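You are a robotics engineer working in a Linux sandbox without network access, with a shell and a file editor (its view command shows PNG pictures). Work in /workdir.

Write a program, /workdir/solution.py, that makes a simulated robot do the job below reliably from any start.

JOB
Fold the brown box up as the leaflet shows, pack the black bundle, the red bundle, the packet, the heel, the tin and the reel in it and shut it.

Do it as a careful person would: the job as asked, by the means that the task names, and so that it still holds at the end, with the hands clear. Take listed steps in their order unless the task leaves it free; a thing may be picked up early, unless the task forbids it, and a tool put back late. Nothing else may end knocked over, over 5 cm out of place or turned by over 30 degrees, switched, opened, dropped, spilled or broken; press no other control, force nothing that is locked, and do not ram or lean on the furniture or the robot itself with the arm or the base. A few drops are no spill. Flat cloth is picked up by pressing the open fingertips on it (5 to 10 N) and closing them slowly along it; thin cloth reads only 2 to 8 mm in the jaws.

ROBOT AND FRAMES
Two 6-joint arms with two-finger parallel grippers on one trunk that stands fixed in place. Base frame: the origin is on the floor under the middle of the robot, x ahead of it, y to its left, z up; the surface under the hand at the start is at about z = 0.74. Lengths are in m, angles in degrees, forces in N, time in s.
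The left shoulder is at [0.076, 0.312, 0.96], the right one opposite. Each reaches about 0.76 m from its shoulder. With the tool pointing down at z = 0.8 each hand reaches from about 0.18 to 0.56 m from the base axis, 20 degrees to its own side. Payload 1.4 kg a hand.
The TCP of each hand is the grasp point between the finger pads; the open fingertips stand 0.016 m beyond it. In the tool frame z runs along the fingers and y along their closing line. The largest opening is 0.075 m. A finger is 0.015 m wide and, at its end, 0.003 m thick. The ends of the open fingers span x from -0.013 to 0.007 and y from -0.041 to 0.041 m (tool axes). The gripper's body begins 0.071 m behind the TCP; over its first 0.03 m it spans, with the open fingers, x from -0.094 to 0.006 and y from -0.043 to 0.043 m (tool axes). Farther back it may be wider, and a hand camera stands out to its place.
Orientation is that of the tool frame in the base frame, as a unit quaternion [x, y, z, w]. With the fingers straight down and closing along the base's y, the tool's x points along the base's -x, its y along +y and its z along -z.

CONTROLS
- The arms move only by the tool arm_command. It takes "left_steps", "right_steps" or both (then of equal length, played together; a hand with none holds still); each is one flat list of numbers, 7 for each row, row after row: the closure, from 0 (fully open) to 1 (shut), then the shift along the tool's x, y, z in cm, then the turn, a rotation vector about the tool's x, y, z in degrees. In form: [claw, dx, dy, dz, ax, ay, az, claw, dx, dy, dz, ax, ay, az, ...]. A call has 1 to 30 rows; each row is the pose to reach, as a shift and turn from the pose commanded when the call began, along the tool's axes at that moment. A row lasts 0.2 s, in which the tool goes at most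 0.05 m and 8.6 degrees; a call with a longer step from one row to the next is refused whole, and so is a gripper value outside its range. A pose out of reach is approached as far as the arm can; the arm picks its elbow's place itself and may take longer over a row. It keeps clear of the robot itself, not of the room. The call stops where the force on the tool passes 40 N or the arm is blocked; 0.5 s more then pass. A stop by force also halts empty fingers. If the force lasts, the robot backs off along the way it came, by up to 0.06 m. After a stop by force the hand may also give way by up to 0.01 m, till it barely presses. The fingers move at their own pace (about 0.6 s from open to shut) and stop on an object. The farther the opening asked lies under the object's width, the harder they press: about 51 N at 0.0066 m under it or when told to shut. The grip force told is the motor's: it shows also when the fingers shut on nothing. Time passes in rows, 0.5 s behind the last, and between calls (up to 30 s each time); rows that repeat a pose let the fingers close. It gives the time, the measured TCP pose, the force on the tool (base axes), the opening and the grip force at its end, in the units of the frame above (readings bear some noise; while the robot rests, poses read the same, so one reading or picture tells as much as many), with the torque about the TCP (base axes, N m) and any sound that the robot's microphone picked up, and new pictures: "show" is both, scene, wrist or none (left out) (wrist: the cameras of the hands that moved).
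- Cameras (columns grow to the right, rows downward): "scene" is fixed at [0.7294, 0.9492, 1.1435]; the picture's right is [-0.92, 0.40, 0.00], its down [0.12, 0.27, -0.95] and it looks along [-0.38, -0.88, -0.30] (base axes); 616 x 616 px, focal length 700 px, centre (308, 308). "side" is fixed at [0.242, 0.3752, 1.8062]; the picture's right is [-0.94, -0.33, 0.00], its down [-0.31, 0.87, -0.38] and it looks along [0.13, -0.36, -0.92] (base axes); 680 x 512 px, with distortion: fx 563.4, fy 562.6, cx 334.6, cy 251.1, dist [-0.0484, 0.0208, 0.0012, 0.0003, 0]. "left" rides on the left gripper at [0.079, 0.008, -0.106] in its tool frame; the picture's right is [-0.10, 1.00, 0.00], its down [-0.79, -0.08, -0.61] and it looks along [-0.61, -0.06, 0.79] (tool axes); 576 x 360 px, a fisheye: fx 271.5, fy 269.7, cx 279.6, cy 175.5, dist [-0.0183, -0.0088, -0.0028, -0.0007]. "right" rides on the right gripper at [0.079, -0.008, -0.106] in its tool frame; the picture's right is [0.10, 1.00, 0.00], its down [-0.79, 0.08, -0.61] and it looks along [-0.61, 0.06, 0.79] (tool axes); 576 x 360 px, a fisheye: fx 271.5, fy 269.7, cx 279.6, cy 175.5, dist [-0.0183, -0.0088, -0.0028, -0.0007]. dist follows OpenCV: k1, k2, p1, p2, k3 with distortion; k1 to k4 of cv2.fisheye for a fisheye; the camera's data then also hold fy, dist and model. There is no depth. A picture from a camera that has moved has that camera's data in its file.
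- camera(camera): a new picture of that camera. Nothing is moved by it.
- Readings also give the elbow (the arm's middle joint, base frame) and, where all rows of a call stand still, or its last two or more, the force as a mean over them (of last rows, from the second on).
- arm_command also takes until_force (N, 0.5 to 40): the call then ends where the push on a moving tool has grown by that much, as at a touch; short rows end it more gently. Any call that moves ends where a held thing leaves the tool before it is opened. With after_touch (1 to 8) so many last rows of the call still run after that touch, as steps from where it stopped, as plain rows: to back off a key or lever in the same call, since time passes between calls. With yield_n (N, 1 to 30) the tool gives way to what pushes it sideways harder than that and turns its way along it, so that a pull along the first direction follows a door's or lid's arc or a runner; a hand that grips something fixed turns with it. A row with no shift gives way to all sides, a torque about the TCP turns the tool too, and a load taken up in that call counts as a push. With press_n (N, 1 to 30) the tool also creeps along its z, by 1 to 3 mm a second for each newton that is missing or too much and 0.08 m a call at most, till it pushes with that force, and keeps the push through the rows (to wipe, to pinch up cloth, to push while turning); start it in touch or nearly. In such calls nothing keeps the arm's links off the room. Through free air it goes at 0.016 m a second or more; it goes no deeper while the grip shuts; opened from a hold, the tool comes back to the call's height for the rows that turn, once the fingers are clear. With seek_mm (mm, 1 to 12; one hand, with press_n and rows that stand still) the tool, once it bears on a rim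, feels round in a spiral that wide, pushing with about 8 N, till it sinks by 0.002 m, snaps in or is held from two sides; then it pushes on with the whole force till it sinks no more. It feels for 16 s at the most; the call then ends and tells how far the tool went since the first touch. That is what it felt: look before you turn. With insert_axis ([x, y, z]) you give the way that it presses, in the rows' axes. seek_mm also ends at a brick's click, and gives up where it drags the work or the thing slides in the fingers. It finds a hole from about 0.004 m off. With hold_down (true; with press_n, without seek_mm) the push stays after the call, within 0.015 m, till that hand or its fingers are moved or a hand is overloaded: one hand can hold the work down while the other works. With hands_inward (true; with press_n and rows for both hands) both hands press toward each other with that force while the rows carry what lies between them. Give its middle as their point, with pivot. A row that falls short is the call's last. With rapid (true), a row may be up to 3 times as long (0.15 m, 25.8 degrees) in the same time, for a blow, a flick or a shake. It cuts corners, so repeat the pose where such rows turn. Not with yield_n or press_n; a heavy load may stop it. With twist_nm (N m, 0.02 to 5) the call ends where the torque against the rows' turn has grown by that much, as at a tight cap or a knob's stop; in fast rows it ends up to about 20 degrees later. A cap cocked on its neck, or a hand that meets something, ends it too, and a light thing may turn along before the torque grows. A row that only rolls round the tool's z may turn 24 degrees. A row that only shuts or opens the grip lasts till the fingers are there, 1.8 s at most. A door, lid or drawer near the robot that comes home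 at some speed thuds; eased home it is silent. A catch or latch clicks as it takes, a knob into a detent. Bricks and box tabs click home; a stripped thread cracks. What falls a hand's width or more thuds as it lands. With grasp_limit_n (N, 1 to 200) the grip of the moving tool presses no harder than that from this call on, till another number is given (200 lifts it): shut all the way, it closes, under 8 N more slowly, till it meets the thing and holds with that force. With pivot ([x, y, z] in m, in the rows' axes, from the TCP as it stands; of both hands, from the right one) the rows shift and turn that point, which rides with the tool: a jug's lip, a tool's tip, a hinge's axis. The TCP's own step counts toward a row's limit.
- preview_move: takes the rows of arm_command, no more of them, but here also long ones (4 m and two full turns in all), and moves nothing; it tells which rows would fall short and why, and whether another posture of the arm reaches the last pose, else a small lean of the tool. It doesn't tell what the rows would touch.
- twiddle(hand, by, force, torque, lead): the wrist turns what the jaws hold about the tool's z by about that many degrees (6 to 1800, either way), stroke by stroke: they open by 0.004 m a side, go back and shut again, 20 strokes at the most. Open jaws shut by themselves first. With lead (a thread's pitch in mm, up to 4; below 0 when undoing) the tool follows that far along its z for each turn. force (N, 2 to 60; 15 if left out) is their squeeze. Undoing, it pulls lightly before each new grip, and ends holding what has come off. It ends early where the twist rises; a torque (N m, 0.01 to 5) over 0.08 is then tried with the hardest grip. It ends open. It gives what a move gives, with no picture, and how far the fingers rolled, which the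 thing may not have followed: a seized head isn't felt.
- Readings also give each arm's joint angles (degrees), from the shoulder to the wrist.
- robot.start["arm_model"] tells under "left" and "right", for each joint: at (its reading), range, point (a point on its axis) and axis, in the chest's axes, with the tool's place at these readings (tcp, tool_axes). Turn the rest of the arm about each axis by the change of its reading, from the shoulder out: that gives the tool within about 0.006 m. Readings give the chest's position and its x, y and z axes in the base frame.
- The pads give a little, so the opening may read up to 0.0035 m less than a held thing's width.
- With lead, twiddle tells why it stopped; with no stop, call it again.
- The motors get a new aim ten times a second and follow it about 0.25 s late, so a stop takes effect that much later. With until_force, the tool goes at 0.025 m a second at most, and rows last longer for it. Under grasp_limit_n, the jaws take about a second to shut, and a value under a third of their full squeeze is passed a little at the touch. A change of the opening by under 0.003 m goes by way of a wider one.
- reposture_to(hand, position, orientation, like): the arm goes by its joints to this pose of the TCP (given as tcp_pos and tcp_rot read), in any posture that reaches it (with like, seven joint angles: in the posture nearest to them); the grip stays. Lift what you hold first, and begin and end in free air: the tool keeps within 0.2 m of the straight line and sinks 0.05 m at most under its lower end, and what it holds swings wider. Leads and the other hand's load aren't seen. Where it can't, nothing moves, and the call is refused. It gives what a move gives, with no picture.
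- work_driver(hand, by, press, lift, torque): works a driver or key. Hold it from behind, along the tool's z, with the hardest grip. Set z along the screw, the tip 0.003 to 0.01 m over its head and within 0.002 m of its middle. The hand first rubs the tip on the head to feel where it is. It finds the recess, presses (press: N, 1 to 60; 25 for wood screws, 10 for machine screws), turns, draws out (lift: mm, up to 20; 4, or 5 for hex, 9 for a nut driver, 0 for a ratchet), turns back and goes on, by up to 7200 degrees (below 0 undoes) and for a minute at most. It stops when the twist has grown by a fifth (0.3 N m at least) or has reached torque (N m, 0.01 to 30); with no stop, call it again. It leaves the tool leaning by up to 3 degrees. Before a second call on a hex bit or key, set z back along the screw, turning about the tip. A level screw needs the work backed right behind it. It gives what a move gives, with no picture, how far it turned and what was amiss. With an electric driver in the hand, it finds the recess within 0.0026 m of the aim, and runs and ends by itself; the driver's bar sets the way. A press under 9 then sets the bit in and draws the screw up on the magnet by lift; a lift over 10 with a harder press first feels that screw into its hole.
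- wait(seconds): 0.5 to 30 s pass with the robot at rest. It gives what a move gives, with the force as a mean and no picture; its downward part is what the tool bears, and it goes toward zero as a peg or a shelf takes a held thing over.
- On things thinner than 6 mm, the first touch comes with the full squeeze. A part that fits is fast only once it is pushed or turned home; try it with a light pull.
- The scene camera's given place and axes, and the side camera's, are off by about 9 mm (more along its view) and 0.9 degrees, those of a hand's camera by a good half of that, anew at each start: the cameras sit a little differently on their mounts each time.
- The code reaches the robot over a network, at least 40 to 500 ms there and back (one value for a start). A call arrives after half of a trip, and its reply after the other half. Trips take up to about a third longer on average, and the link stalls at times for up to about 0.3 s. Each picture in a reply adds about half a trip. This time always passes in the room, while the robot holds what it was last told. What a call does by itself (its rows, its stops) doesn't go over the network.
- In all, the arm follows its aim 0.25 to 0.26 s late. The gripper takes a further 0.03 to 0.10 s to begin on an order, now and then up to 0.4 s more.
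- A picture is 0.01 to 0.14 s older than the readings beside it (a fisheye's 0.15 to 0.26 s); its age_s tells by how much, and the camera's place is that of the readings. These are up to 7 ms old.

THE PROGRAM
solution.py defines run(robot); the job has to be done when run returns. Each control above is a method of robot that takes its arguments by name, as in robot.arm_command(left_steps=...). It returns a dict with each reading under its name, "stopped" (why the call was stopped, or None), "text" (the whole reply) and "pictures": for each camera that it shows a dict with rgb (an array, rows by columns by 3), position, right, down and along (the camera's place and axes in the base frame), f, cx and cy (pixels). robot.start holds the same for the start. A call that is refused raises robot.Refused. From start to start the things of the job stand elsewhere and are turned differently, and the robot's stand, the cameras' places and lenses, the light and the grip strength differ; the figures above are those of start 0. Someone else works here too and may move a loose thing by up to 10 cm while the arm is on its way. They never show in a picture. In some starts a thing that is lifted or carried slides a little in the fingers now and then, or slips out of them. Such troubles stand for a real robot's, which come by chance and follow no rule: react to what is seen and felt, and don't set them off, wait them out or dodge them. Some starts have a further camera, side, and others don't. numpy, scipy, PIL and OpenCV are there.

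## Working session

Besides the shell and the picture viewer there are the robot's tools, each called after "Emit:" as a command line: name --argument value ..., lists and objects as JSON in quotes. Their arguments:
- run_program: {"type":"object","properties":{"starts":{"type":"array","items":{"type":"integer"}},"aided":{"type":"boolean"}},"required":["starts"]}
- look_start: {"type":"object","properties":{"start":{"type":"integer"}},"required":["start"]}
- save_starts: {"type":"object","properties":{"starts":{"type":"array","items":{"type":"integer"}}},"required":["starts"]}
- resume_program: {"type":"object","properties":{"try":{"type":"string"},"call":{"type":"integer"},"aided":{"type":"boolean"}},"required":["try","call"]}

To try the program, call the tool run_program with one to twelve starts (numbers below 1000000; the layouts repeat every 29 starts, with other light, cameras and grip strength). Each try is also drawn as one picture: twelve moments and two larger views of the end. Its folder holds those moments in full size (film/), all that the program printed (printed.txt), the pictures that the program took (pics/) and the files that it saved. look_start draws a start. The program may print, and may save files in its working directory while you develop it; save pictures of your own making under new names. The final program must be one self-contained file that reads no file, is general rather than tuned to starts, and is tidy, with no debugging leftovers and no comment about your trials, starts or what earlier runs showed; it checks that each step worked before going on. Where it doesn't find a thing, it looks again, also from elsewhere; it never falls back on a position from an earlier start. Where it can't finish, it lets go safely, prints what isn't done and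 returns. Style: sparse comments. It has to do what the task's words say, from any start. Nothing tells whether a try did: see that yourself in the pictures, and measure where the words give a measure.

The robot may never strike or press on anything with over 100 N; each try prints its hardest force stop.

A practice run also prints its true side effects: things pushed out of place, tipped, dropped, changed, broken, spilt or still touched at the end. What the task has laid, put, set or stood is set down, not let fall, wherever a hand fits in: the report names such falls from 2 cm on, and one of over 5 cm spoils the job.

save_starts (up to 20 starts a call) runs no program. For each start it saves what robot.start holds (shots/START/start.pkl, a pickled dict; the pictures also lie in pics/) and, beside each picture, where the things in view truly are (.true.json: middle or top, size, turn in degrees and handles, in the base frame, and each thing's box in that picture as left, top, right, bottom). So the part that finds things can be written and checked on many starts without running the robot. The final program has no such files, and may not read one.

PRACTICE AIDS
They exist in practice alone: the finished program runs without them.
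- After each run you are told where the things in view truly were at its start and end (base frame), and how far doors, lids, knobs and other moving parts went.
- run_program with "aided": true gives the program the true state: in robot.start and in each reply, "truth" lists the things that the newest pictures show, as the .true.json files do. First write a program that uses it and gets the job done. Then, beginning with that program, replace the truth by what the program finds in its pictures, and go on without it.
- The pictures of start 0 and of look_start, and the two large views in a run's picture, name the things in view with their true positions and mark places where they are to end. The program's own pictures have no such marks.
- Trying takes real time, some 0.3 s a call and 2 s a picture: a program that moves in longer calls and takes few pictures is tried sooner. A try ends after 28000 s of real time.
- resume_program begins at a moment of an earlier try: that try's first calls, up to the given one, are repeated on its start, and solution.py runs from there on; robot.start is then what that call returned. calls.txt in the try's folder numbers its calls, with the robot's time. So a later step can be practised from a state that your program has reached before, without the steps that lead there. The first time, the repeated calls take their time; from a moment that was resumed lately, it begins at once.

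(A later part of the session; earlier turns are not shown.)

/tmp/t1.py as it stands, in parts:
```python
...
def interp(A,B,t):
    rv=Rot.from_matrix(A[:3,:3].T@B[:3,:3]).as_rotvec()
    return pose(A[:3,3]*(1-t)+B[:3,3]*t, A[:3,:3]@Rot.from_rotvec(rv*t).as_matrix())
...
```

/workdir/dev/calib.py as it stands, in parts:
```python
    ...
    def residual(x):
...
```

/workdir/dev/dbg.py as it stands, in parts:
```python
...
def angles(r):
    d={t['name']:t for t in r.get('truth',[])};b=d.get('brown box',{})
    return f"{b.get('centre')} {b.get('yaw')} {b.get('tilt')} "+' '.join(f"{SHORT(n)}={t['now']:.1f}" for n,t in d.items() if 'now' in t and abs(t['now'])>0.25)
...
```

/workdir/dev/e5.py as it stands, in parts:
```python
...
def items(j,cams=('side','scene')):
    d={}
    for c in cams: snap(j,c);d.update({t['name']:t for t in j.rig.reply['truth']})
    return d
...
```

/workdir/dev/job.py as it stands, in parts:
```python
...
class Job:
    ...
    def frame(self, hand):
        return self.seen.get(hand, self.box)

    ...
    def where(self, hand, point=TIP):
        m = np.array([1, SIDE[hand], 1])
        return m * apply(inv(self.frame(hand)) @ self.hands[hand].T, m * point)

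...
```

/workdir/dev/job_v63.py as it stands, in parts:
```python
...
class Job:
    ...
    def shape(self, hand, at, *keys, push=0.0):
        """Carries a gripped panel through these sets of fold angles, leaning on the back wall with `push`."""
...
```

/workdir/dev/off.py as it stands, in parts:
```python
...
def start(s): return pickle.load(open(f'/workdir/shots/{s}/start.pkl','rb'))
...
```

View /tmp/a.png

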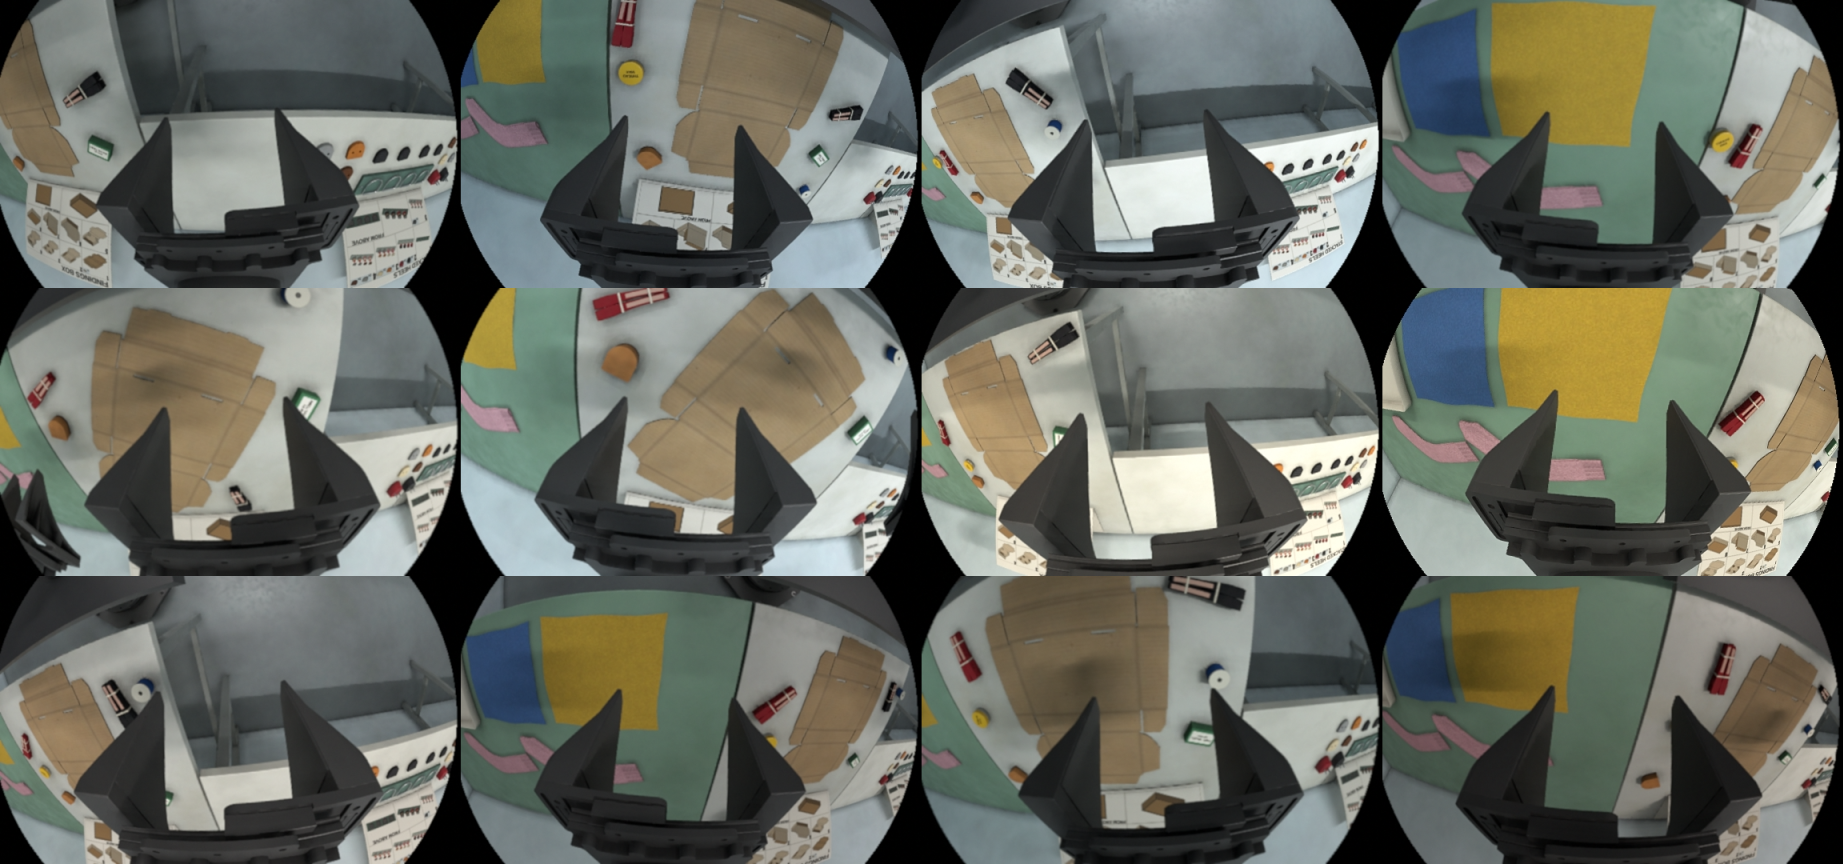

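```bash
cd /workdir; cat /tmp/lay.py; cat /tmp/mos.py; cat dev/mkcal.py; cat dev/dry.py; cat /tmp/v.py; python3 -c "
import json,glob
d=json.load(open(glob.glob('shots/0/pics/*side.true.json')[0]))
print(d.keys())
for t in d['things'][:30]: print(t)
" | cut -c1-330
```

```text
exec(open('/workdir/dev/off.py').read())
im=np.full((760,1500,3),255,np.uint8)
col={'black bundle':(0,0,0),'red bundle':(0,0,220),'packet':(0,160,0),'heel':(0,120,255),'tin':(0,210,210),'reel':(220,0,0)}
def f(P,k): P=np.asarray(P,float);return np.int32(np.stack([375+750*k-P[...,1]*0.85,730-(P[...,0]-50)*0.95],-1))
for k in (0,1):
    cv2.polylines(im,[f(BLANK+[350,0],k)],True,(0,90,160),2)
    for y in range(-400,401,100): cv2.line(im,tuple(map(int,f([100,y],k))),tuple(map(int,f([780,y],k))),(220,220,220));cv2.putText(im,str(y),tuple(map(int,f([70,y+15],k))),0,.4,(0,0,0))
    for x in range(100,800,100): cv2.line(im,tuple(map(int,f([x,-420],k))),tuple(map(int,f([x,420],k))),(220,220,220));cv2.putText(im,str(x),tuple(map(int,f([x,440],k))),0,.4,(0,0,0))
for s in range(29):
    d=things(s);B=box_of(d)
    for n in ITEMS:
        if n not in d: print(s,'missing',n);continue
        c=np.array(d[n]['centre'])*1000
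        cv2.circle(im,tuple(map(int,f(c,0))),7,col[n],-1);cv2.putText(im,str(s),tuple(map(int,f(c,0)+[7,3])),0,.35,(0,0,0))
        v=apply(inv(B),c)+[350,0,0];cv2.circle(im,tuple(map(int,f(v,1))),7,col[n],-1)
    print(s,B[:2,3].round(),d['brown box']['yaw']+90,'side' in start(s)['pictures'],end=' | ')
cv2.imwrite('/tmp/a.png',im)
T=[cv2.resize(start(s)['pictures']['scene']['rgb'][...,::-1],(300,300),interpolation=cv2.INTER_AREA) for s in range(20)]
cv2.imwrite('/tmp/b.png',np.vstack([np.hstack(T[i:i+5]) for i in range(0,20,5)]))
import pickle
exec(open('/workdir/dev/core.py').read()+open('/workdir/dev/motion.py').read()+open('/workdir/dev/flat.py').read())
S=pickle.load(open('/workdir/runs/005_start10/snaps.pkl','rb'))
B,c=pickle.load(open('/workdir/dev/cal_10.pkl','rb'))
hands={h:Hand(h,S[0]) for h in HANDS}
for h in HANDS: hands[h].mount=c[h][0];hands[h].arm.set_error(c[h][1])
sc=3
xs=np.arange(-195,330,1/sc);ys=np.arange(165,-165,-1/sc)
G=np.stack(list(np.meshgrid(xs,ys))+[np.full((len(ys),len(xs)),3.0)],-1)
acc=np.zeros(G.shape,np.float32);W=np.zeros(G.shape[:2],np.float32)
for r in S[1:]:
    if not r.get('pictures'): continue
    h=r['h'];H=hands[h];H.read(r);p=Picture(r['pictures'][h])
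    T,n,m=fit_flat(p,inv(B)@H.T@H.mount)
    if n<80 or m>0.35: continue
    px=p.project(G,T);v=sample(p.rgb,px).astype(np.float32)
    d=np.linalg.norm(G-T[:3,3],axis=-1);w=((T[2,3]/d)**6/(d/200)**6)*p.inside(px)
    dark=cv2.dilate((cv2.blur(p.rgb.max(-1),(9,9))<75).astype(np.uint8),np.ones((15,15)))
    w*=1-sample(dark.astype(np.float32),px)
    acc+=v*w[...,None];W+=w
M=(acc/(W[...,None]+1e-9)).clip(0,255).astype(np.uint8)
cv2.imwrite('/tmp/mos.png',M[...,::-1]);np.save('/tmp/mos.npy',M)
for x in (-120,-100,-85,85,100,120,130):
    for s in (1,-1):
        col=M[:,int((x+195)*sc)].astype(float);i=int((165-s*106)*sc)
        print(x,s,' '.join('%d'%(col[i-s*k*sc//1,0]-col[i-s*k*sc//1,2]) for k in range(-6,7)))
import pickle,sys,importlib.util
src=open('/workdir/dev/lib0.py').read()+open('/workdir/dev/cam.py').read()+open('/workdir/dev/fit0.py').read()
old={};exec(src,old)
np.set_printoptions(precision=2,suppress=True,linewidth=160)
ALL=pickle.load(open('/tmp/all.pkl','rb'))
for run,B in (('005_start10',pose([391.7,40.2,740],rot(Z,-0.2))),('005_start18',pose([401,35,740]))):
    S=pickle.load(open(f'/workdir/runs/{run}/snaps.pkl','rb'));hands={h:Hand(h,S[0]) for h in HANDS};seen=[]
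    for h in HANDS:
        hands[h].mount,e=fit_mount([Picture(r['pictures'][h]) for r in S[1:] if r['h']==h and r.get('pictures')],hands[h].mount)
        D=[d for d in ALL if d['run']==run and d['h']==h]
        for i,d in enumerate(D):
            if i and d['i']['n']>80 and d['i']['rms']<0.4:
                T=d['T'].copy();T[:3,3]*=1000;seen.append((h,d['q'],np.clip((d['q']-D[i-1]['q'])/1.5,-1,1),inv(B)@T))
    Bf,miss=calibrate(hands,seen,B);print(Bf[:3,3],rotvec(Bf[:3,:3]),miss.std(0))
    for h in HANDS: print(hands[h].arm.error)
    pickle.dump((Bf,{h:(hands[h].mount,hands[h].arm.error) for h in HANDS}),open(f'/workdir/dev/cal_{run[9:]}.pkl','wb'))
# exec after off.py: kinematic dry run of Job methods; prints clearances per move
import inspect,copy
class _R:
    class Refused(Exception): pass
    start=ST
def dry(box=None,**angles):
    j=Job(_R());j.box=pose([355,0,740]) if box is None else box
    j.angles.update({k.replace('_',' '):v for k,v in angles.items()});return j
_rows=Hand.rows;LOG={}
def _rows2(self,step):
    A=self.goal;out=_rows(self,step);LOG.setdefault(self.name,[]).append((self.aim.copy(),75*(1-self.claw)));return out
Hand.rows=_rows2
VERB=[1]
def _send(self,rows,*a):
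    s=''
    for n in rows[0]:
        H=self.hands[n];H.sent=rows[-1][n][0];H.q=H.aim;H.gap=max(2,75*(1-H.claw))
    if not LOG: return
    best={}
    def low(k,v): best[k]=min(best.get(k,1e9),v)
    for i in range(max(len(v) for v in LOG.values())):
        cl={}
        for n,H in self.hands.items():
            q,gap=LOG[n][min(i,len(LOG[n])-1)] if n in LOG else (H.q,H.gap)
            C,_,room=cloud(n,H.arm.fk(q),gap,q);cl[n]=np.concatenate(list(C.values()))
            if n in LOG:
                m=np.minimum(q-H.arm.low,H.arm.high-q);low(f'{n[0]}room',m.min()+15)
                for k,P in C.items():
                    low(f'{n[0]}{k}-PLATE',np.linalg.norm(np.maximum(np.abs(P-[40,0,830])-[120,420,30],0),axis=1).min()-15)
                    if k not in('tip','finger'): low(f'{n[0]}{k}-table',P[:,2].min()-740-15)
        low('apart',cKDTree(cl['left']).query(cl['right'])[0].min()-15)
    f=[x.function for x in inspect.stack()[2:7] if x.function not in('go','move','attempt','<module>','<listcomp>')]
    bad=' '.join(f'{k}={v+15 if "room" not in k else v-15:.0f}' for k,v in best.items() if v<25)
    if bad or VERB[0]>1: print('  ','<'.join(f),list(LOG),bad,*([self.hands[n].q.round() for n in LOG] if VERB[0]>1 else []))
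    LOG.clear()
Rig.send=_send
Job.sense=lambda s,*a,**k:None
Job.note=lambda s,*a,**k:None
Rig.call=lambda s,*a,**k:None
exec(open('/workdir/dev/off.py').read());exec(open('/workdir/dev/dry.py').read());exec(open('/workdir/dev/e5.py').read())
def peek(j,c=()): j.true=j.angles
def snap(*a): pass
j=dry(left_side=90,right_side=90,front=90,top=90,inner=90,left_front_ear=90,right_front_ear=90,left_back_ear=90,right_back_ear=90)
for h in HANDS: j.park(h)
def sense(s,tag='',c=()):
    if tag=='wing': s.angles.update(back=35,lid=14)
Job.sense=sense
j.take_front('right')
j.angles.update(back=25,lid=21,flap=71);Job.sense=lambda s,t="",c=():s.angles.update(lid=64) if c==("scene","side") else 0;print('shut');shut(j)
A=dict(j.angles,left_wing=88);A.update({'left wing':88,'right wing':88})
for b,l in ((25,21),(45,24),(60,26),(75,30),(90,33),(90,45),(90,55),(90,65),(90,75),(90,85)):
    check(f'{b} {l}',j.box,dict(A,back=b,lid=l,flap=71),left=(on_lid(j,b,l)[0],0),right=(front_at(j,-84,35)[0],0))
dict_keys(['time_s', 'things'])
{'name': 'brown box', 'centre': [0.304, 0.002, 0.741], 'size': [0.213, 0.158, 0.003], 'yaw': -93.0, 'tilt': 0, 'foot_top_z': [0.74, 0.743], 'box': [305, 224, 418, 346]}
{'name': 'black bundle', 'centre': [0.366, 0.256, 0.75], 'size': [0.036, 0.107, 0.02], 'yaw': 17.0, 'tilt': 0, 'foot_top_z': [0.74, 0.76], 'box': [276, 364, 296, 425]}
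{'name': 'brown box inside', 'top': [0.306, 0.002, 0.743], 'size': [0.186, 0.121], 'yaw': -93.0}
{'name': 'red bundle', 'centre': [0.257, -0.262, 0.75], 'size': [0.036, 0.107, 0.02], 'yaw': -96.0, 'tilt': 0, 'foot_top_z': [0.74, 0.76], 'box': [396, 162, 449, 194]}
{'name': 'packet', 'centre': [0.507, 0.242, 0.751], 'size': [0.058, 0.04, 0.022], 'yaw': 58.0, 'tilt': 0, 'foot_top_z': [0.74, 0.762], 'box': [201, 342, 240, 379]}
{'name': 'heel', 'centre': [0.569, -0.205, 0.751], 'size': [0.05, 0.052, 0.022], 'yaw': -49.0, 'tilt': 0, 'foot_top_z': [0.74, 0.762], 'box': [262, 145, 290, 172]}
{'name': 'tin', 'centre': [0.361, -0.246, 0.75], 'size': [0.048, 0.048, 0.02], 'yaw': -85.0, 'tilt': 0, 'foot_top_z': [0.74, 0.76], 'box': [364, 159, 386, 182]}
{'name': 'reel', 'centre': [0.651, 0.275, 0.755], 'size': [0.035, 0.035, 0.03], 'yaw': 37.0, 'tilt': 0, 'foot_top_z': [0.74, 0.77], 'box': [131, 340, 154, 362]}
{'name': 'brown box right side', 'centre': [0.298, -0.129, 0.741], 'moves': 'turns', 'axis': [-1.0, 0.05, 0.0], 'pivot': [0.299, -0.105, 0.741], 'now': 0.0, 'shut_open': [90.0, 0.0], 'box': [347, 205, 425, 249]}
{'name': 'brown box right front ear', 'centre': [0.193, -0.124, 0.741], 'handles': [[0.171, -0.119, 0.741]], 'moves': 'turns', 'axis': [0.05, 1.0, 0.0], 'pivot': [0.222, -0.126, 0.741], 'now': -0.0, 'shut_open': [90.0, 0.0], 'box': [417, 230, 451, 259]}
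{'name': 'brown box right back ear', 'centre': [0.401, -0.134, 0.741], 'handles': [[0.422, -0.131, 0.741]], 'moves': 'turns', 'axis': [-0.05, -1.0, 0.0], 'pivot': [0.374, -0.134, 0.741], 'now': 0.0, 'shut_open': [90.0, 0.0], 'box': [323, 200, 355, 224]}
{'name': 'brown box front wall', 'centre': [0.201, 0.007, 0.741], 'moves': 'turns', 'axis': [0.05, 1.0, 0.0], 'pivot': [0.225, 0.005, 0.741], 'now': -0.0, 'shut_open': [90.0, 0.0], 'box': [382, 250, 441, 357]}
{'name': 'brown box back wall', 'centre': [0.408, -0.003, 0.741], 'moves': 'turns', 'axis': [-0.05, -1.0, 0.0], 'pivot': [0.383, -0.002, 0.741], 'now': -0.0, 'shut_open': [90.0, 0.0], 'box': [282, 216, 346, 315]}
{'name': 'brown box wall top', 'centre': [0.173, 0.008, 0.741], 'moves': 'turns', 'axis': [0.05, 1.0, 0.0], 'pivot': [0.176, 0.008, 0.741], 'now': -0.0, 'shut_open': [90.0, 0.0], 'box': [407, 260, 444, 355]}
{'name': 'brown box right lid wing', 'centre': [0.504, -0.129, 0.741], 'handles': [[0.514, -0.143, 0.741]], 'moves': 'turns', 'axis': [-1.0, 0.05, 0.0], 'pivot': [0.502, -0.11, 0.741], 'now': 0.0, 'shut_open': [90.0, 0.0], 'box': [263, 182, 321, 216]}
{'name': 'brown box inner wall', 'centre': [0.145, 0.009, 0.741], 'handles': [[0.129, 0.01, 0.741]], 'moves': 'turns', 'axis': [0.05, 1.0, 0.0], 'pivot': [0.17, 0.008, 0.741], 'now': -0.0, 'shut_open': [90.0, 0.0], 'box': [411, 261, 446, 358]}
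```

```bash
cd /workdir; python3 /tmp/lay.py
```

```text
0 [304.   2.] -3.0 True | 1 [348. -38.] -2.0 True | 2 [409.  34.] 31.0 True | 3 [411.  11.] -3.0 True | 4 [391.  46.] -18.0 True | 5 [436.   3.] 2.0 True | 6 [373. -61.] 2.0 True | 7 [410. -48.] -26.0 True | 8 [443.  48.] -10.0 True | 9 [355. -56.] -4.0 True | 10 [392.  40.] 0.0 True | 11 [445. -10.] 0.0 True | 12 [421. -15.] -14.0 True | 13 [316.  55.] -8.0 True | 14 [372. -50.] 3.0 True | 15 [429.  40.] 19.0 True | 16 [378.  51.] -25.0 True | 17 [411.  11.] 3.0 True | 18 [401.  35.] 0.0 True | 19 [377. -77.] 17.0 True | 20 [375. -68.] -10.0 True | 21 [394.  -2.] -6.0 True | 22 [391. -47.] -4.0 True | 23 [ 429. -105.] -1.0 True | 24 [415.  74.] 14.0 True | 25 [388. -47.] -16.0 True | 26 [406. -28.] -11.0 True | 27 [444. -17.] 0.0 True | 28 [367. -25.] 11.0 True | 
```

View /tmp/a.png

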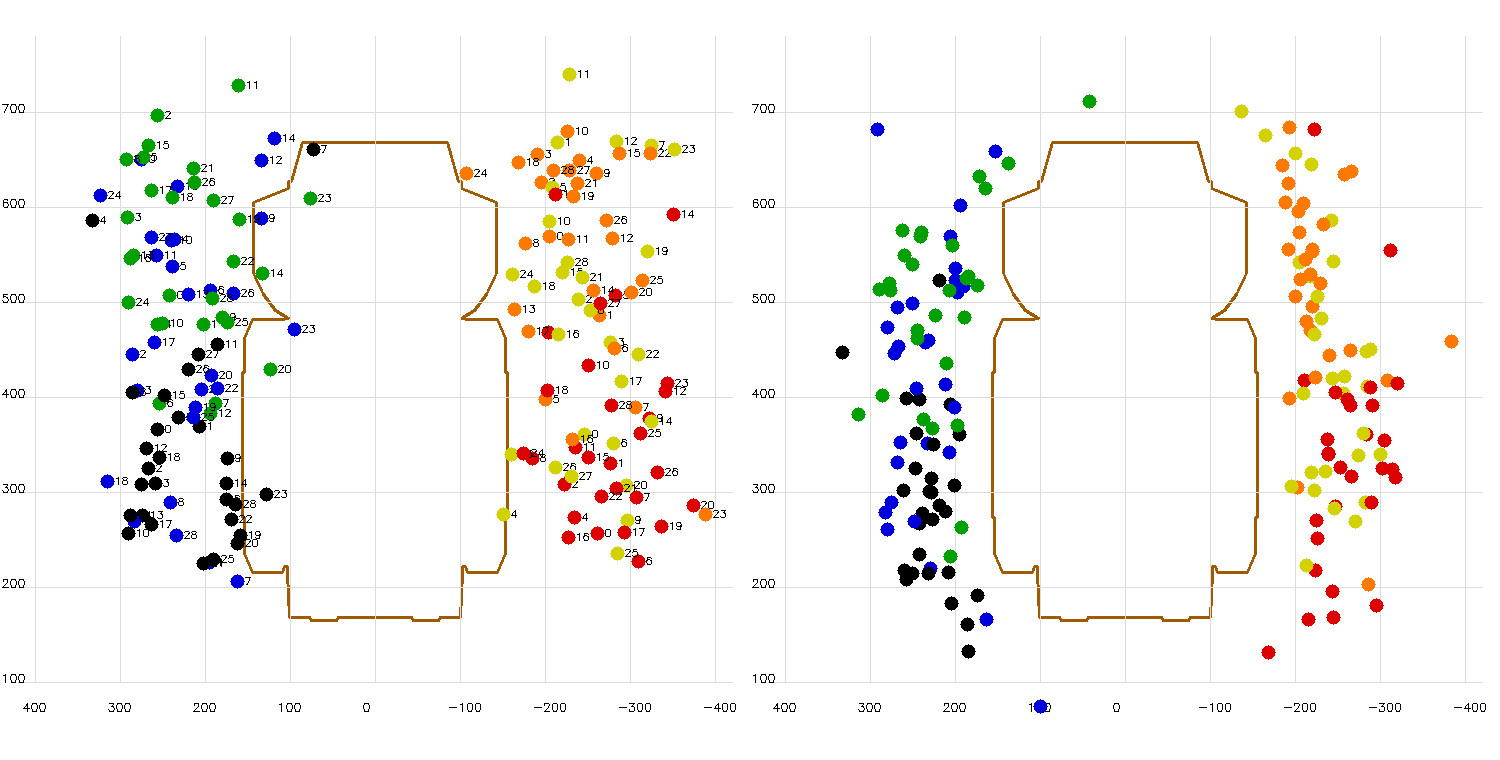

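```bash
mkdir -p /workdir/src; cd /workdir; cat > src/a_geometry.py <<'E'
"""Folds the flat card blank into a box, packs six things in it and shuts it.

Lengths are in mm, angles in degrees, forces in N. The box frame has its origin under the middle of the bottom,
x toward the lid and y to the left. Moves are written for the left hand and mirrored for the right one.
"""
import cv2
import numpy as np
from scipy.spatial.transform import Rotation

X, Y, Z = np.eye(3)
HANDS = ("left", "right")
OTHER = {"left": "right", "right": "left"}
SIDE = {"left": 1, "right": -1}
MIRROR = {"left": np.array([1, 1, 1]), "right": np.array([1, -1, 1])}
TABLE = 740.0
TIP = np.array([3.0, 0.0, 14.5])                        # shut fingertips in the tool frame


class Failed(Exception):
    pass


class Stopped(Failed):
    pass


# ---- geometry

def unit(v):
    v = np.asarray(v, float)
    return v / (np.linalg.norm(v, axis=-1, keepdims=True) + 1e-12)


def turned(vector):
    return cv2.Rodrigues(np.radians(np.asarray(vector, float)))[0]


def rot(axis, deg):
    return turned(unit(axis) * deg)


def rotvec(R):
    return np.degrees(Rotation.from_matrix(R[:3, :3]).as_rotvec())


def pose(p=(0, 0, 0), R=np.eye(3)):
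    T = np.eye(4)
    T[:3, :3], T[:3, 3] = R, p
    return T


def nudge(x):
    return pose(x[:3], turned(x[3:6]))


def about(point, axis, deg):
    R = rot(axis, deg)
    return pose(point - R @ point, R)


def on_table(x, y, yaw=0.0):
    return pose([x, y, TABLE], rot(Z, yaw))


def heading(v):
    return np.degrees(np.arctan2(v[1], v[0]))


def inv(T):
    return pose(-T[:3, :3].T @ T[:3, 3], T[:3, :3].T)


def apply(T, P):
    return np.asarray(P, float) @ T[:3, :3].T + T[:3, 3]


def blend(A, B, t):
    return pose(A[:3, 3] * (1 - t) + B[:3, 3] * t, A[:3, :3] @ turned(rotvec(inv(A) @ B) * t))


def apart(A, B):
    return np.linalg.norm(A[:3, 3] - B[:3, 3]), np.linalg.norm(rotvec(inv(A) @ B))


def wrap(a, period=360):
    return (a + period / 2) % period - period / 2


def between(keys, count):
    """The rows after the first of a table, with `count` even steps from each row to the next."""
    keys = np.array(keys, float)
    return np.concatenate([np.linspace(a, b, count + 1)[1:] for a, b in zip(keys[:-1], keys[1:])])


def robust_step(residual, x, sigma, scale):
    """One Gauss-Newton step on Cauchy-weighted residuals with a zero-mean prior on x."""
    r = residual(x)
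    J = np.array([(residual(x + e * 1e-3) - r) / 1e-3 for e in np.eye(len(x))]).T
    w = 1 / (scale ** 2 + r ** 2)
    return x - np.linalg.solve(J.T @ (J * w[:, None]) + np.diag(1 / sigma ** 2), J.T @ (w * r) + x / sigma ** 2)


def tool(tip, z, x, at=TIP):
    """The tool pose that has its point `at` on `tip`, its fingers along z and its flat side toward x."""
    z = unit(z)
    y = unit(np.cross(z, x))
    R = np.array([np.cross(y, z), y, z]).T
    return pose(np.asarray(tip, float) - R @ at, R)


def lean(forward=0.0, inward=0.0, toward=180.0):
    """Directions of the fingers, tipped away from the robot and toward the middle, and of their flat side."""
    return rot(X, -inward) @ rot(Y, -forward) @ -Z, rot(Z, toward) @ X


def leans(*keys):
    """A lean for each fold angle, from rows of: angle, forward, inward, toward."""
    K = np.array(keys, float)
    return lambda a: lean(*(np.interp(a, K[:, 0], K[:, i]) for i in (1, 2, 3)))
E
cat > src/b_camera.py <<'E'


# ---- hand cameras

class Picture:
    def __init__(self, data):
        self.rgb = data["rgb"]
        self.f = np.array([data["f"], data.get("fy", data["f"])])
        self.c = np.array([data["cx"], data["cy"]])
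        self.k = np.asarray(data["dist"], float)
        axes = np.array([data["right"], data["down"], data["along"]]).T
        self.T = pose(np.asarray(data["position"]) * 1000, Rotation.from_matrix(axes).as_matrix())

    def project(self, P, T=None):
        v = apply(inv(self.T if T is None else T), P)
        r = np.linalg.norm(v[..., :2], axis=-1, keepdims=True) + 1e-9
        t = np.minimum(np.arctan2(r, v[..., 2:]), 1.45)
        return v[..., :2] / r * t * np.polyval([*self.k[::-1], 1], t * t) * self.f + self.c

    def rays(self, px):
        seen = (np.asarray(px, float) - self.c) / self.f
        t = d = np.linalg.norm(seen, axis=-1, keepdims=True) + 1e-9
        for _ in range(6):
            t = d / np.polyval([*self.k[::-1], 1], np.minimum(t, 1.45) ** 2)
        return np.concatenate([seen / d * np.sin(t), np.cos(t)], -1) @ self.T[:3, :3].T

    def on_level(self, px, z):
        rays = self.rays(px)
        return self.T[:3, 3] + rays * (z - self.T[2, 3]) / np.minimum(rays[..., 2:], -0.02)

    def inside(self, px, rim=3):
        h, w = self.rgb.shape[:2]
        ok = (px[..., 0] > rim) & (px[..., 0] < w - 1 - rim) & (px[..., 1] > rim) & (px[..., 1] < h - 1 - rim)
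        return ok & (np.linalg.norm((px - self.c) / self.f, axis=-1) < 1.0)


def sample(image, px):
    px = px.astype(np.float32)
    return cv2.remap(image, px[..., 0], px[..., 1], cv2.INTER_LINEAR, borderMode=cv2.BORDER_REPLICATE)


def peak(score):
    """Sub-sample place and height of the maximum of each row."""
    rows = np.arange(len(score))
    k = np.clip(score.argmax(1), 1, score.shape[1] - 2)
    a, b, c = score[rows, k - 1], score[rows, k], score[rows, k + 1]
    return k + np.clip(0.5 * (a - c) / np.minimum(a - 2 * b + c, -1e-6), -1, 1), b


FINGER_OUTER = [(7, 40.6, 12), (7, 42.8, 0), (7, 44.9, -12), (7, 48.0, -20), (7, 60.6, -50)]
FINGER_INNER = [(5.5, 37.5, 14), (-3.1, 37.5, 14.1), (-8, 37.5, 9.5), (-17.4, 37.5, -1.6), (-30.5, 37.5, -22.5)]


def fit_mount(pictures, mount):
    """Where the hand camera sits on the tool, from the outline of the open fingers."""
    P, D, side = [], [], []
    for line, out in ((FINGER_OUTER, 1), (FINGER_INNER, -1)):
        for a, b in zip(np.array(line[:-1], float), np.array(line[1:], float)):
            for t in np.arange(0, 1, 1.5 / np.linalg.norm(b - a)):
                for hand in HANDS:
                    P.append((a + t * (b - a)) * MIRROR[hand])
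                    D.append(unit(b - a) * MIRROR[hand])
                    side.append(SIDE[hand] * out)
    P, D, side, pic = np.array(P), np.array(D), np.array(side), pictures[0]
    grey = np.mean([p.rgb.max(-1) for p in pictures], 0).astype(np.float32)
    coarse = np.log(cv2.GaussianBlur(grey, (0, 0), 0.6) + 20)
    x, sigma = np.zeros(6), np.array([5, 5, 5, 0.4, 0.4, 0.4])
    for reach in (30, 16, 8, 4, 3):
        px = pic.project(P, mount @ nudge(x))
        along = unit(pic.project(P + 0.1 * D, mount @ nudge(x)) - px)
        normal = np.c_[along[:, 1], -along[:, 0]] * side[:, None]
        steps = np.arange(-reach - 1, reach + 1.1, 0.5)
        line = sample(coarse if reach > 4 else grey, px[:, None] + normal[:, None] * steps[:, None])
        found = px + normal * (peak(line[:, 4:] - line[:, :-4])[0] / 2 - reach)[:, None]
        for _ in range(5):
            x = robust_step(lambda v: ((pic.project(P, mount @ nudge(v)) - found) * normal).sum(1), x, sigma,
                            max(0.7, reach / 5))
    return mount @ nudge(x)
E
cat > src/c_arms.py <<'E'


# ---- arms

JOINTS = [0, 1, 3, 4, 5, 6]
STICK = np.array([0.15, 1.2, 0.8, 0.82, 0.85, 0.9])     # joint friction as an angle
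SAG = np.array([0.0, 0.3, 0.2, 0.0, 0.0, 0.0])
GAIN = np.radians([80, 80, 80, 10, 10, 10])             # joint stiffness, N m per degree
PLAY = np.array([-0.15, 0.0, 0.1, -0.4, -0.55, -0.85])  # backlash


class Arm:
    """Kinematics of one arm, and a fitted model of how the real tool differs from its readings."""
    SIGMA = np.r_[[2.5] * 6, [3.0] * 3, [0.7] * 3, [2.0] * 3, [0.6] * 6, [0.25] * 6]

    def __init__(self, model, chest):
        self.at = np.array(model["at"])[JOINTS]
        self.low, self.high = np.array(model["range"])[JOINTS].T
        self.low[2] = 18
        self.points = (np.array(model["point"])[JOINTS] + chest) * 1000
        self.axes = unit(np.array(model["axis"])[JOINTS])
        self.home = pose((np.array(model["tcp"]) + chest) * 1000,
                         Rotation.from_matrix(np.array(model["tool_axes"]).T).as_matrix())
        self.K = np.array([np.cross(np.eye(3), a) for a in self.axes])
        self.set_error(np.zeros(len(self.SIGMA)))

    def set_error(self, e):
        self.error = e
        self.foot = pose(self.points[0]) @ nudge(e[6:12]) @ pose(-self.points[0])
        self.end = pose(e[12:15])

    def chain(self, q):
        a = np.radians(q - self.at)[:, None, None]
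        turns = np.eye(3) + np.sin(a) * self.K + (1 - np.cos(a)) * (self.K @ self.K)
        R, p, points, axes = np.eye(3), np.zeros(3), np.empty((6, 3)), np.empty((6, 3))
        for i in range(6):
            points[i], axes[i] = R @ self.points[i] + p, R @ self.axes[i]
            R = R @ turns[i]
            p = points[i] - R @ self.points[i]
        return pose(p, R) @ self.home, points, axes

    def fk(self, q):
        return self.chain(q)[0]

    def jacobian(self, q):
        T, points, axes = self.chain(q)
        return T, np.vstack([np.cross(axes, T[:3, 3] - points).T, axes.T])

    def ik(self, T, q=None):
        if q is None:
            q = np.array([heading(T[:3, 3] - self.points[0]) * self.axes[0][2], 40, 80, 40, 90, 0])
        for _ in range(25):
            M, J = self.jacobian(q)
            miss = np.r_[T[:3, 3] - M[:3, 3], cv2.Rodrigues(T[:3, :3] @ M[:3, :3].T)[0].ravel() * 200]
            if np.abs(miss).max() < 0.02:
                return np.r_[q[:5], wrap(q[5])], True
            J[3:] *= 200
            step = np.degrees(np.linalg.solve(J.T @ J + 10 * np.eye(6), J.T @ miss))
            q = q + step * min(1, 25 / np.abs(step).max())
            q[2] = max(q[2], 2)
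        return q, False

    def slip(self, q, way):
        e = self.error
        return e[:6] + e[15:21] * (q - [40, 40, 80, 50, 90, 0]) / 50 + (PLAY + e[21:27]) * way

    def real(self, q, way):
        return self.foot @ self.fk(q + self.slip(q, way)) @ self.end

    def solve(self, T, q=None, way=0.0):
        """Motor angles that bring the real tool to T, and how many degrees they keep from the joints' ends."""
        joints, found = self.ik(inv(self.foot) @ T @ inv(self.end), q)
        q = joints - self.slip(joints - self.slip(joints, way), way)
        return q, min((q - self.low).min(), (self.high - q).min()) if found else -np.inf


class Step:
    """A waypoint: real tool pose, opening, force to lean with, and the most mm per row on the way there."""

    def __init__(self, T=None, gap=None, push=(0, 0, 0), pace=30.0, rows=1, swing=False):
        self.T, self.gap, self.push = T, gap, np.asarray(push, float)
        self.pace, self.rows, self.swing = pace, rows, swing


class Hand:
    def __init__(self, name, start):
        self.name = name
        self.arm = Arm(start["arm_model"][name], np.array(start["chest position"]))
        self.read(start)
        self.settle()
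        self.way = np.zeros(6)
        self.claw = float(np.clip(1 - self.gap / 75, 0, 1))
        self.mount = inv(self.told) @ Picture(start["pictures"][name]).T

    def read(self, reply):
        n = self.name
        self.told = pose(np.array(reply[n + "_tcp_pos"]) * 1000, Rotation.from_quat(reply[n + "_tcp_rot"]).as_matrix())
        self.q = np.array(reply[n + "_joint angles"])[JOINTS]
        self.force = np.array(reply[n + "_force"])
        self.gap = reply[n + "_finger_gap"] * 1000

    def settle(self):
        """Takes the measured pose as the commanded one, as the robot does after a stop."""
        self.sent, self.aim, self.at = self.told, self.q, self.q
        self.lead, self.push, self.moved = np.zeros(6), np.zeros(3), False

    @property
    def T(self):
        return self.arm.real(self.q, self.way)

    @property
    def goal(self):
        return self.arm.real(self.aim, self.way)

    @property
    def tip(self):
        return apply(self.T, TIP)

    def give(self, direction):
        """How many mm the tip yields for each newton along this direction."""
        lever = self.arm.jacobian(self.q)[1][:3].T @ direction
        return lever @ np.radians(lever / 1000 / GAIN)

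    def flex(self, q):
        return self.arm.jacobian(q)[1][:3].T @ self.push / 1000 / GAIN

    def rows(self, step):
        """Commands for one waypoint, led by the joints' friction and by the force asked."""
        arm = self.arm
        if step.T is None and step.push.any() and not self.moved:
            self.aim = self.q
        self.moved = True
        A, push, first, out = self.goal, self.push, self.aim, []
        B = A if step.T is None else step.T
        self.claw = self.claw if step.gap is None else 1 - step.gap / 75
        far, turn = apart(A, B)
        count = max(step.rows, int(np.ceil(max(far / step.pace, turn / min(7.0, step.pace)))))
        if step.swing:
            last, room = arm.solve(B, None, self.way)
            count = max(count, int(np.abs(last - first).max() / 8) + 1)
        for t in np.arange(1, count + 1) / count:
            q, room = (first + t * (last - first), room) if step.swing else arm.solve(blend(A, B, t), self.aim, self.way)
            if room < -6:
                raise Failed(f"the {self.name} arm cannot reach {B[:3, 3].round()}")
            way = np.clip(self.way + (q - self.aim) / 0.7, -1, 1)
            q = np.clip(q - arm.slip(q, way) + arm.slip(q, self.way), arm.low, arm.high)
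            self.aim, self.way, self.push = q, way, push + t * (step.push - push)
            q = q + self.flex(q)
            moving = np.abs(q - self.at) > 0.15
            self.lead, self.at = np.where(moving, np.sign(q - self.at), self.lead), np.where(moving, q, self.at)
            command = np.clip(q + STICK * self.lead - SAG, arm.low + [0.5, 0.5, -3.5, 0.5, 0.5, 0.5], arm.high - 0.5)
            out.append((arm.fk(command), self.claw))
        return out


class Rig:
    def __init__(self, robot):
        self.robot = robot
        self.hands = {n: Hand(n, robot.start) for n in HANDS}
        self.clicks = 0

    def call(self, control, **args):
        reply = getattr(self.robot, control)(**args)
        self.clicks += sum(line.count("click") for line in reply.get("text", "").split("\n") if "heard" in line)
        if "left_tcp_pos" in reply:
            for hand in self.hands.values():
                hand.read(reply)
        return reply

    def picture(self, name):
        """A picture of a hand's camera, placed by the arm's model."""
        hand = self.hands[name]
        picture = Picture(self.call("camera", camera=name)["pictures"][name])
        picture.hand, picture.T = name, hand.T @ hand.mount
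        picture.q, picture.way, picture.gap = hand.q, hand.way, hand.gap
        return picture

    def plan(self, plans):
        """Rows for lists of Steps, one list for each hand named, in step with each other."""
        tracks = {n: [] for n in plans}
        for hand in map(self.hands.get, plans):
            hand.at, hand.moved = hand.q + hand.flex(hand.q), False
        for i in range(max(map(len, plans.values()))):
            for n, plan in plans.items():
                if i < len(plan):
                    tracks[n] += self.hands[n].rows(plan[i])
            longest = max(map(len, tracks.values()))
            for track in tracks.values():
                track += track[-1:] * (longest - len(track))
        last, rows = {n: self.hands[n].sent for n in plans}, []
        for i in range(longest):
            gaps = [apart(last[n], tracks[n][i][0]) for n in plans]
            parts = max(1, int(np.ceil(max(max(far / 48, turn / 8.3) for far, turn in gaps))))
            rows += [{n: (blend(last[n], tracks[n][i][0], (k + 1) / parts), tracks[n][i][1]) for n in plans}
                     for k in range(parts)]
            last = {n: tracks[n][i][0] for n in plans}
        return rows

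    def move(self, squeeze=None, **plans):
        hands = [self.hands[n] for n in plans]
        before = [dict(vars(hand)) for hand in hands]
        try:
            rows = self.plan(plans)
        except Failed:
            for hand, state in zip(hands, before):
                vars(hand).update(state)
            raise
        for i in range(0, len(rows), 30):
            self.send(rows[i:i + 30], squeeze)
        for _ in range(3):
            before = [hand.q for hand in hands]
            if not any(np.abs(hand.q - hand.aim).max() > 4 and not hand.push.any() for hand in hands):
                break
            self.send(rows[-1:] * 2)
            if max(np.abs(hand.q - q).max() for hand, q in zip(hands, before)) < 1:
                break

    def send(self, rows, squeeze=None):
        args = {} if squeeze is None else {"grasp_limit_n": squeeze}
        for n in rows[0]:
            back = inv(self.hands[n].sent)
            args[n + "_steps"] = [float(v) for row in rows for D in [back @ row[n][0]]
                                  for v in (row[n][1], *D[:3, 3] / 10, *rotvec(D))]
        reply = self.call("arm_command", **args)
        for n in rows[0]:
            self.hands[n].sent = rows[-1][n][0]
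        short = [line for line in reply["text"].split("\n") if "out of reach" in line]
        if reply["stopped"] or short:
            idle = {n: [Step(push=hand.push, rows=2)] for n, hand in self.hands.items()
                    if n not in rows[0] and hand.push.any()}
            for n in HANDS if reply["stopped"] else rows[0]:
                self.hands[n].settle()
            if idle and reply["stopped"]:
                self.move(**idle)
            raise Stopped(str(reply["stopped"] or short[0]))
E
cat > src/d_box.py <<'E'


# ---- the box as hinged panels: parent, a point of the crease, its axis, outline on the flat blank

def mirrored(half):
    return half + [(x, -y) for x, y in half[::-1]]


PANELS = {
    "bottom": (None, None, None, mirrored([(-79, 106.5), (79, 106.5)])),
    "front": ("bottom", (-79, 0), Y, mirrored([(-128.2, 107), (-79, 107)])),
    "top": ("front", (-128.2, 0), Y, mirrored([(-134.8, 103), (-128.2, 103)])),
    "inner": ("top", (-134.8, 0), Y, mirrored([(-181.4, 100.4), (-134.8, 103)])),
    "back": ("bottom", (79, 0), -Y, mirrored([(79, 106.5), (128.3, 106.5)])),
    "lid": ("back", (128.3, 0), -Y, mirrored([(128.3, 102.1), (277, 102.1)])),
    "flap": ("lid", (277, 0), -Y, mirrored([(277, 97.8), (318.7, 85.3)])),
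}
for _hand, _s in SIDE.items():
    for _part, _parent, _at, _axis, _outline in (
            ("side", "bottom", (0, 106.5), _s * X, [(-76, 106.5), (-76, 155.7), (76, 155.7), (76, 106.5)]),
            ("front ear", _hand + " side", (-75.7, 0), Y,
             [(-134.7, 109.3), (-134.7, 144), (-114, 153.7), (-76, 153.7), (-76, 109.3)]),
            ("back ear", _hand + " side", (75.7, 0), -Y,
             [(76, 109.7), (76, 153.8), (112, 153.8), (131.9, 144), (131.9, 109.7)]),
            ("wing", "lid", (0, 102.1), _s * X,
             [(134, 102.1), (142, 117), (158, 131.4), (181, 143.5), (255.5, 143.5), (270, 102.1)])):
        PANELS[f"{_hand} {_part}"] = (_parent, (_at[0], _s * _at[1]), _axis, [(x, _s * y) for x, y in _outline][::_s])
HINGES = list(PANELS)[1:]
MID = 1.5                                               # half the card's thickness


def frames(angles):
    """For each panel, the motion from its place on the flat blank to its place at these fold angles."""
    out = {"bottom": np.eye(4)}
    for name in HINGES:
        parent, at, axis, _ = PANELS[name]
        out[name] = out[parent] @ about(np.array([*at, MID]), axis, angles.get(name, 0.0))
    return out


def depth_in(outline, P):
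    """How far points lie inside a convex, clockwise outline."""
    O = np.array(outline, float)
    E = unit(np.roll(O, -1, 0) - O)
    return (E[:, 1] * (P[..., None, 0] - O[:, 0]) - E[:, 0] * (P[..., None, 1] - O[:, 1])).min(-1)


def finger_points():
    """The skin of the shut fingers in the tool frame."""
    out = []
    for z in np.arange(15.0, -60, -1.5):
        flare = np.interp(-z, [-15, -9.5, 2, 22, 43, 55, 60], [-3, -8, -17, -30, -50, -75, -94])
        half = np.interp(-z, [-15, -12, 0, 12, 20, 50, 70], [2.7, 3.1, 5.3, 7.4, 10.5, 23, 25])
        out += [(x, s * half * np.interp(x, [-94, 7], [0.5, 1]), z) for x in np.linspace(7, flare, 8) for s in (1, -1)]
    return np.array(out)


FINGERS = finger_points()
E
python3 - <<'E'
import pickle,numpy as np
P=[]
for s in range(29):
    d=pickle.load(open(f'/workdir/shots/{s}/start.pkl','rb'));P.append(d['left_tcp_pos']+d['right_tcp_pos']+d['left_tcp_rot'][:2]+d['chest position'])
P=np.array(P);print(P.min(0).round(3),P.max(0).round(3),sep='\n');print(d['pictures']['left'].keys())
sh=pickle.load(open('/workdir/runs/072_start10/shots.pkl','rb'));print(len(sh),[s['cam'][0] for s in sh if s['C'] is not None].__len__())
exec(open('/workdir/src/a_geometry.py').read()+open('/workdir/src/d_box.py').read())
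for n,p in PANELS.items(): print(n,depth_in(p[3],np.mean(p[3],0)).round(1),end='; ')
E
grep -n camera runs/072*/calls.txt | head -3; tail -3 runs/072*/calls.txt | cut -c1-200
```

```text
[ 0.24   0.05   0.95   0.235 -0.538  0.947 -0.008  1.    -0.    -0.
  0.96 ]
[ 0.374  0.547  1.019  0.36  -0.074  1.022  0.008  1.     0.     0.
  0.96 ]
dict_keys(['position', 'right', 'down', 'along', 'f', 'cx', 'cy', 'fy', 'dist', 'model', 'age_s', 'rgb'])
175 51
bottom 79.0; front 24.6; top 3.3; inner 23.3; back 24.6; lid 74.3; flap 20.8; left side 24.6; left front ear 19.7; left back ear 19.6; left wing 20.2; right side 24.6; right front ear 19.7; right back ear 19.6; right wing 20.2; 3:3 4.7 s camera
5:5 8.2 s camera
7:7 9.5 s camera
475 781.0 s wait
476 781.1 s camera
477 781.5 s camera
```

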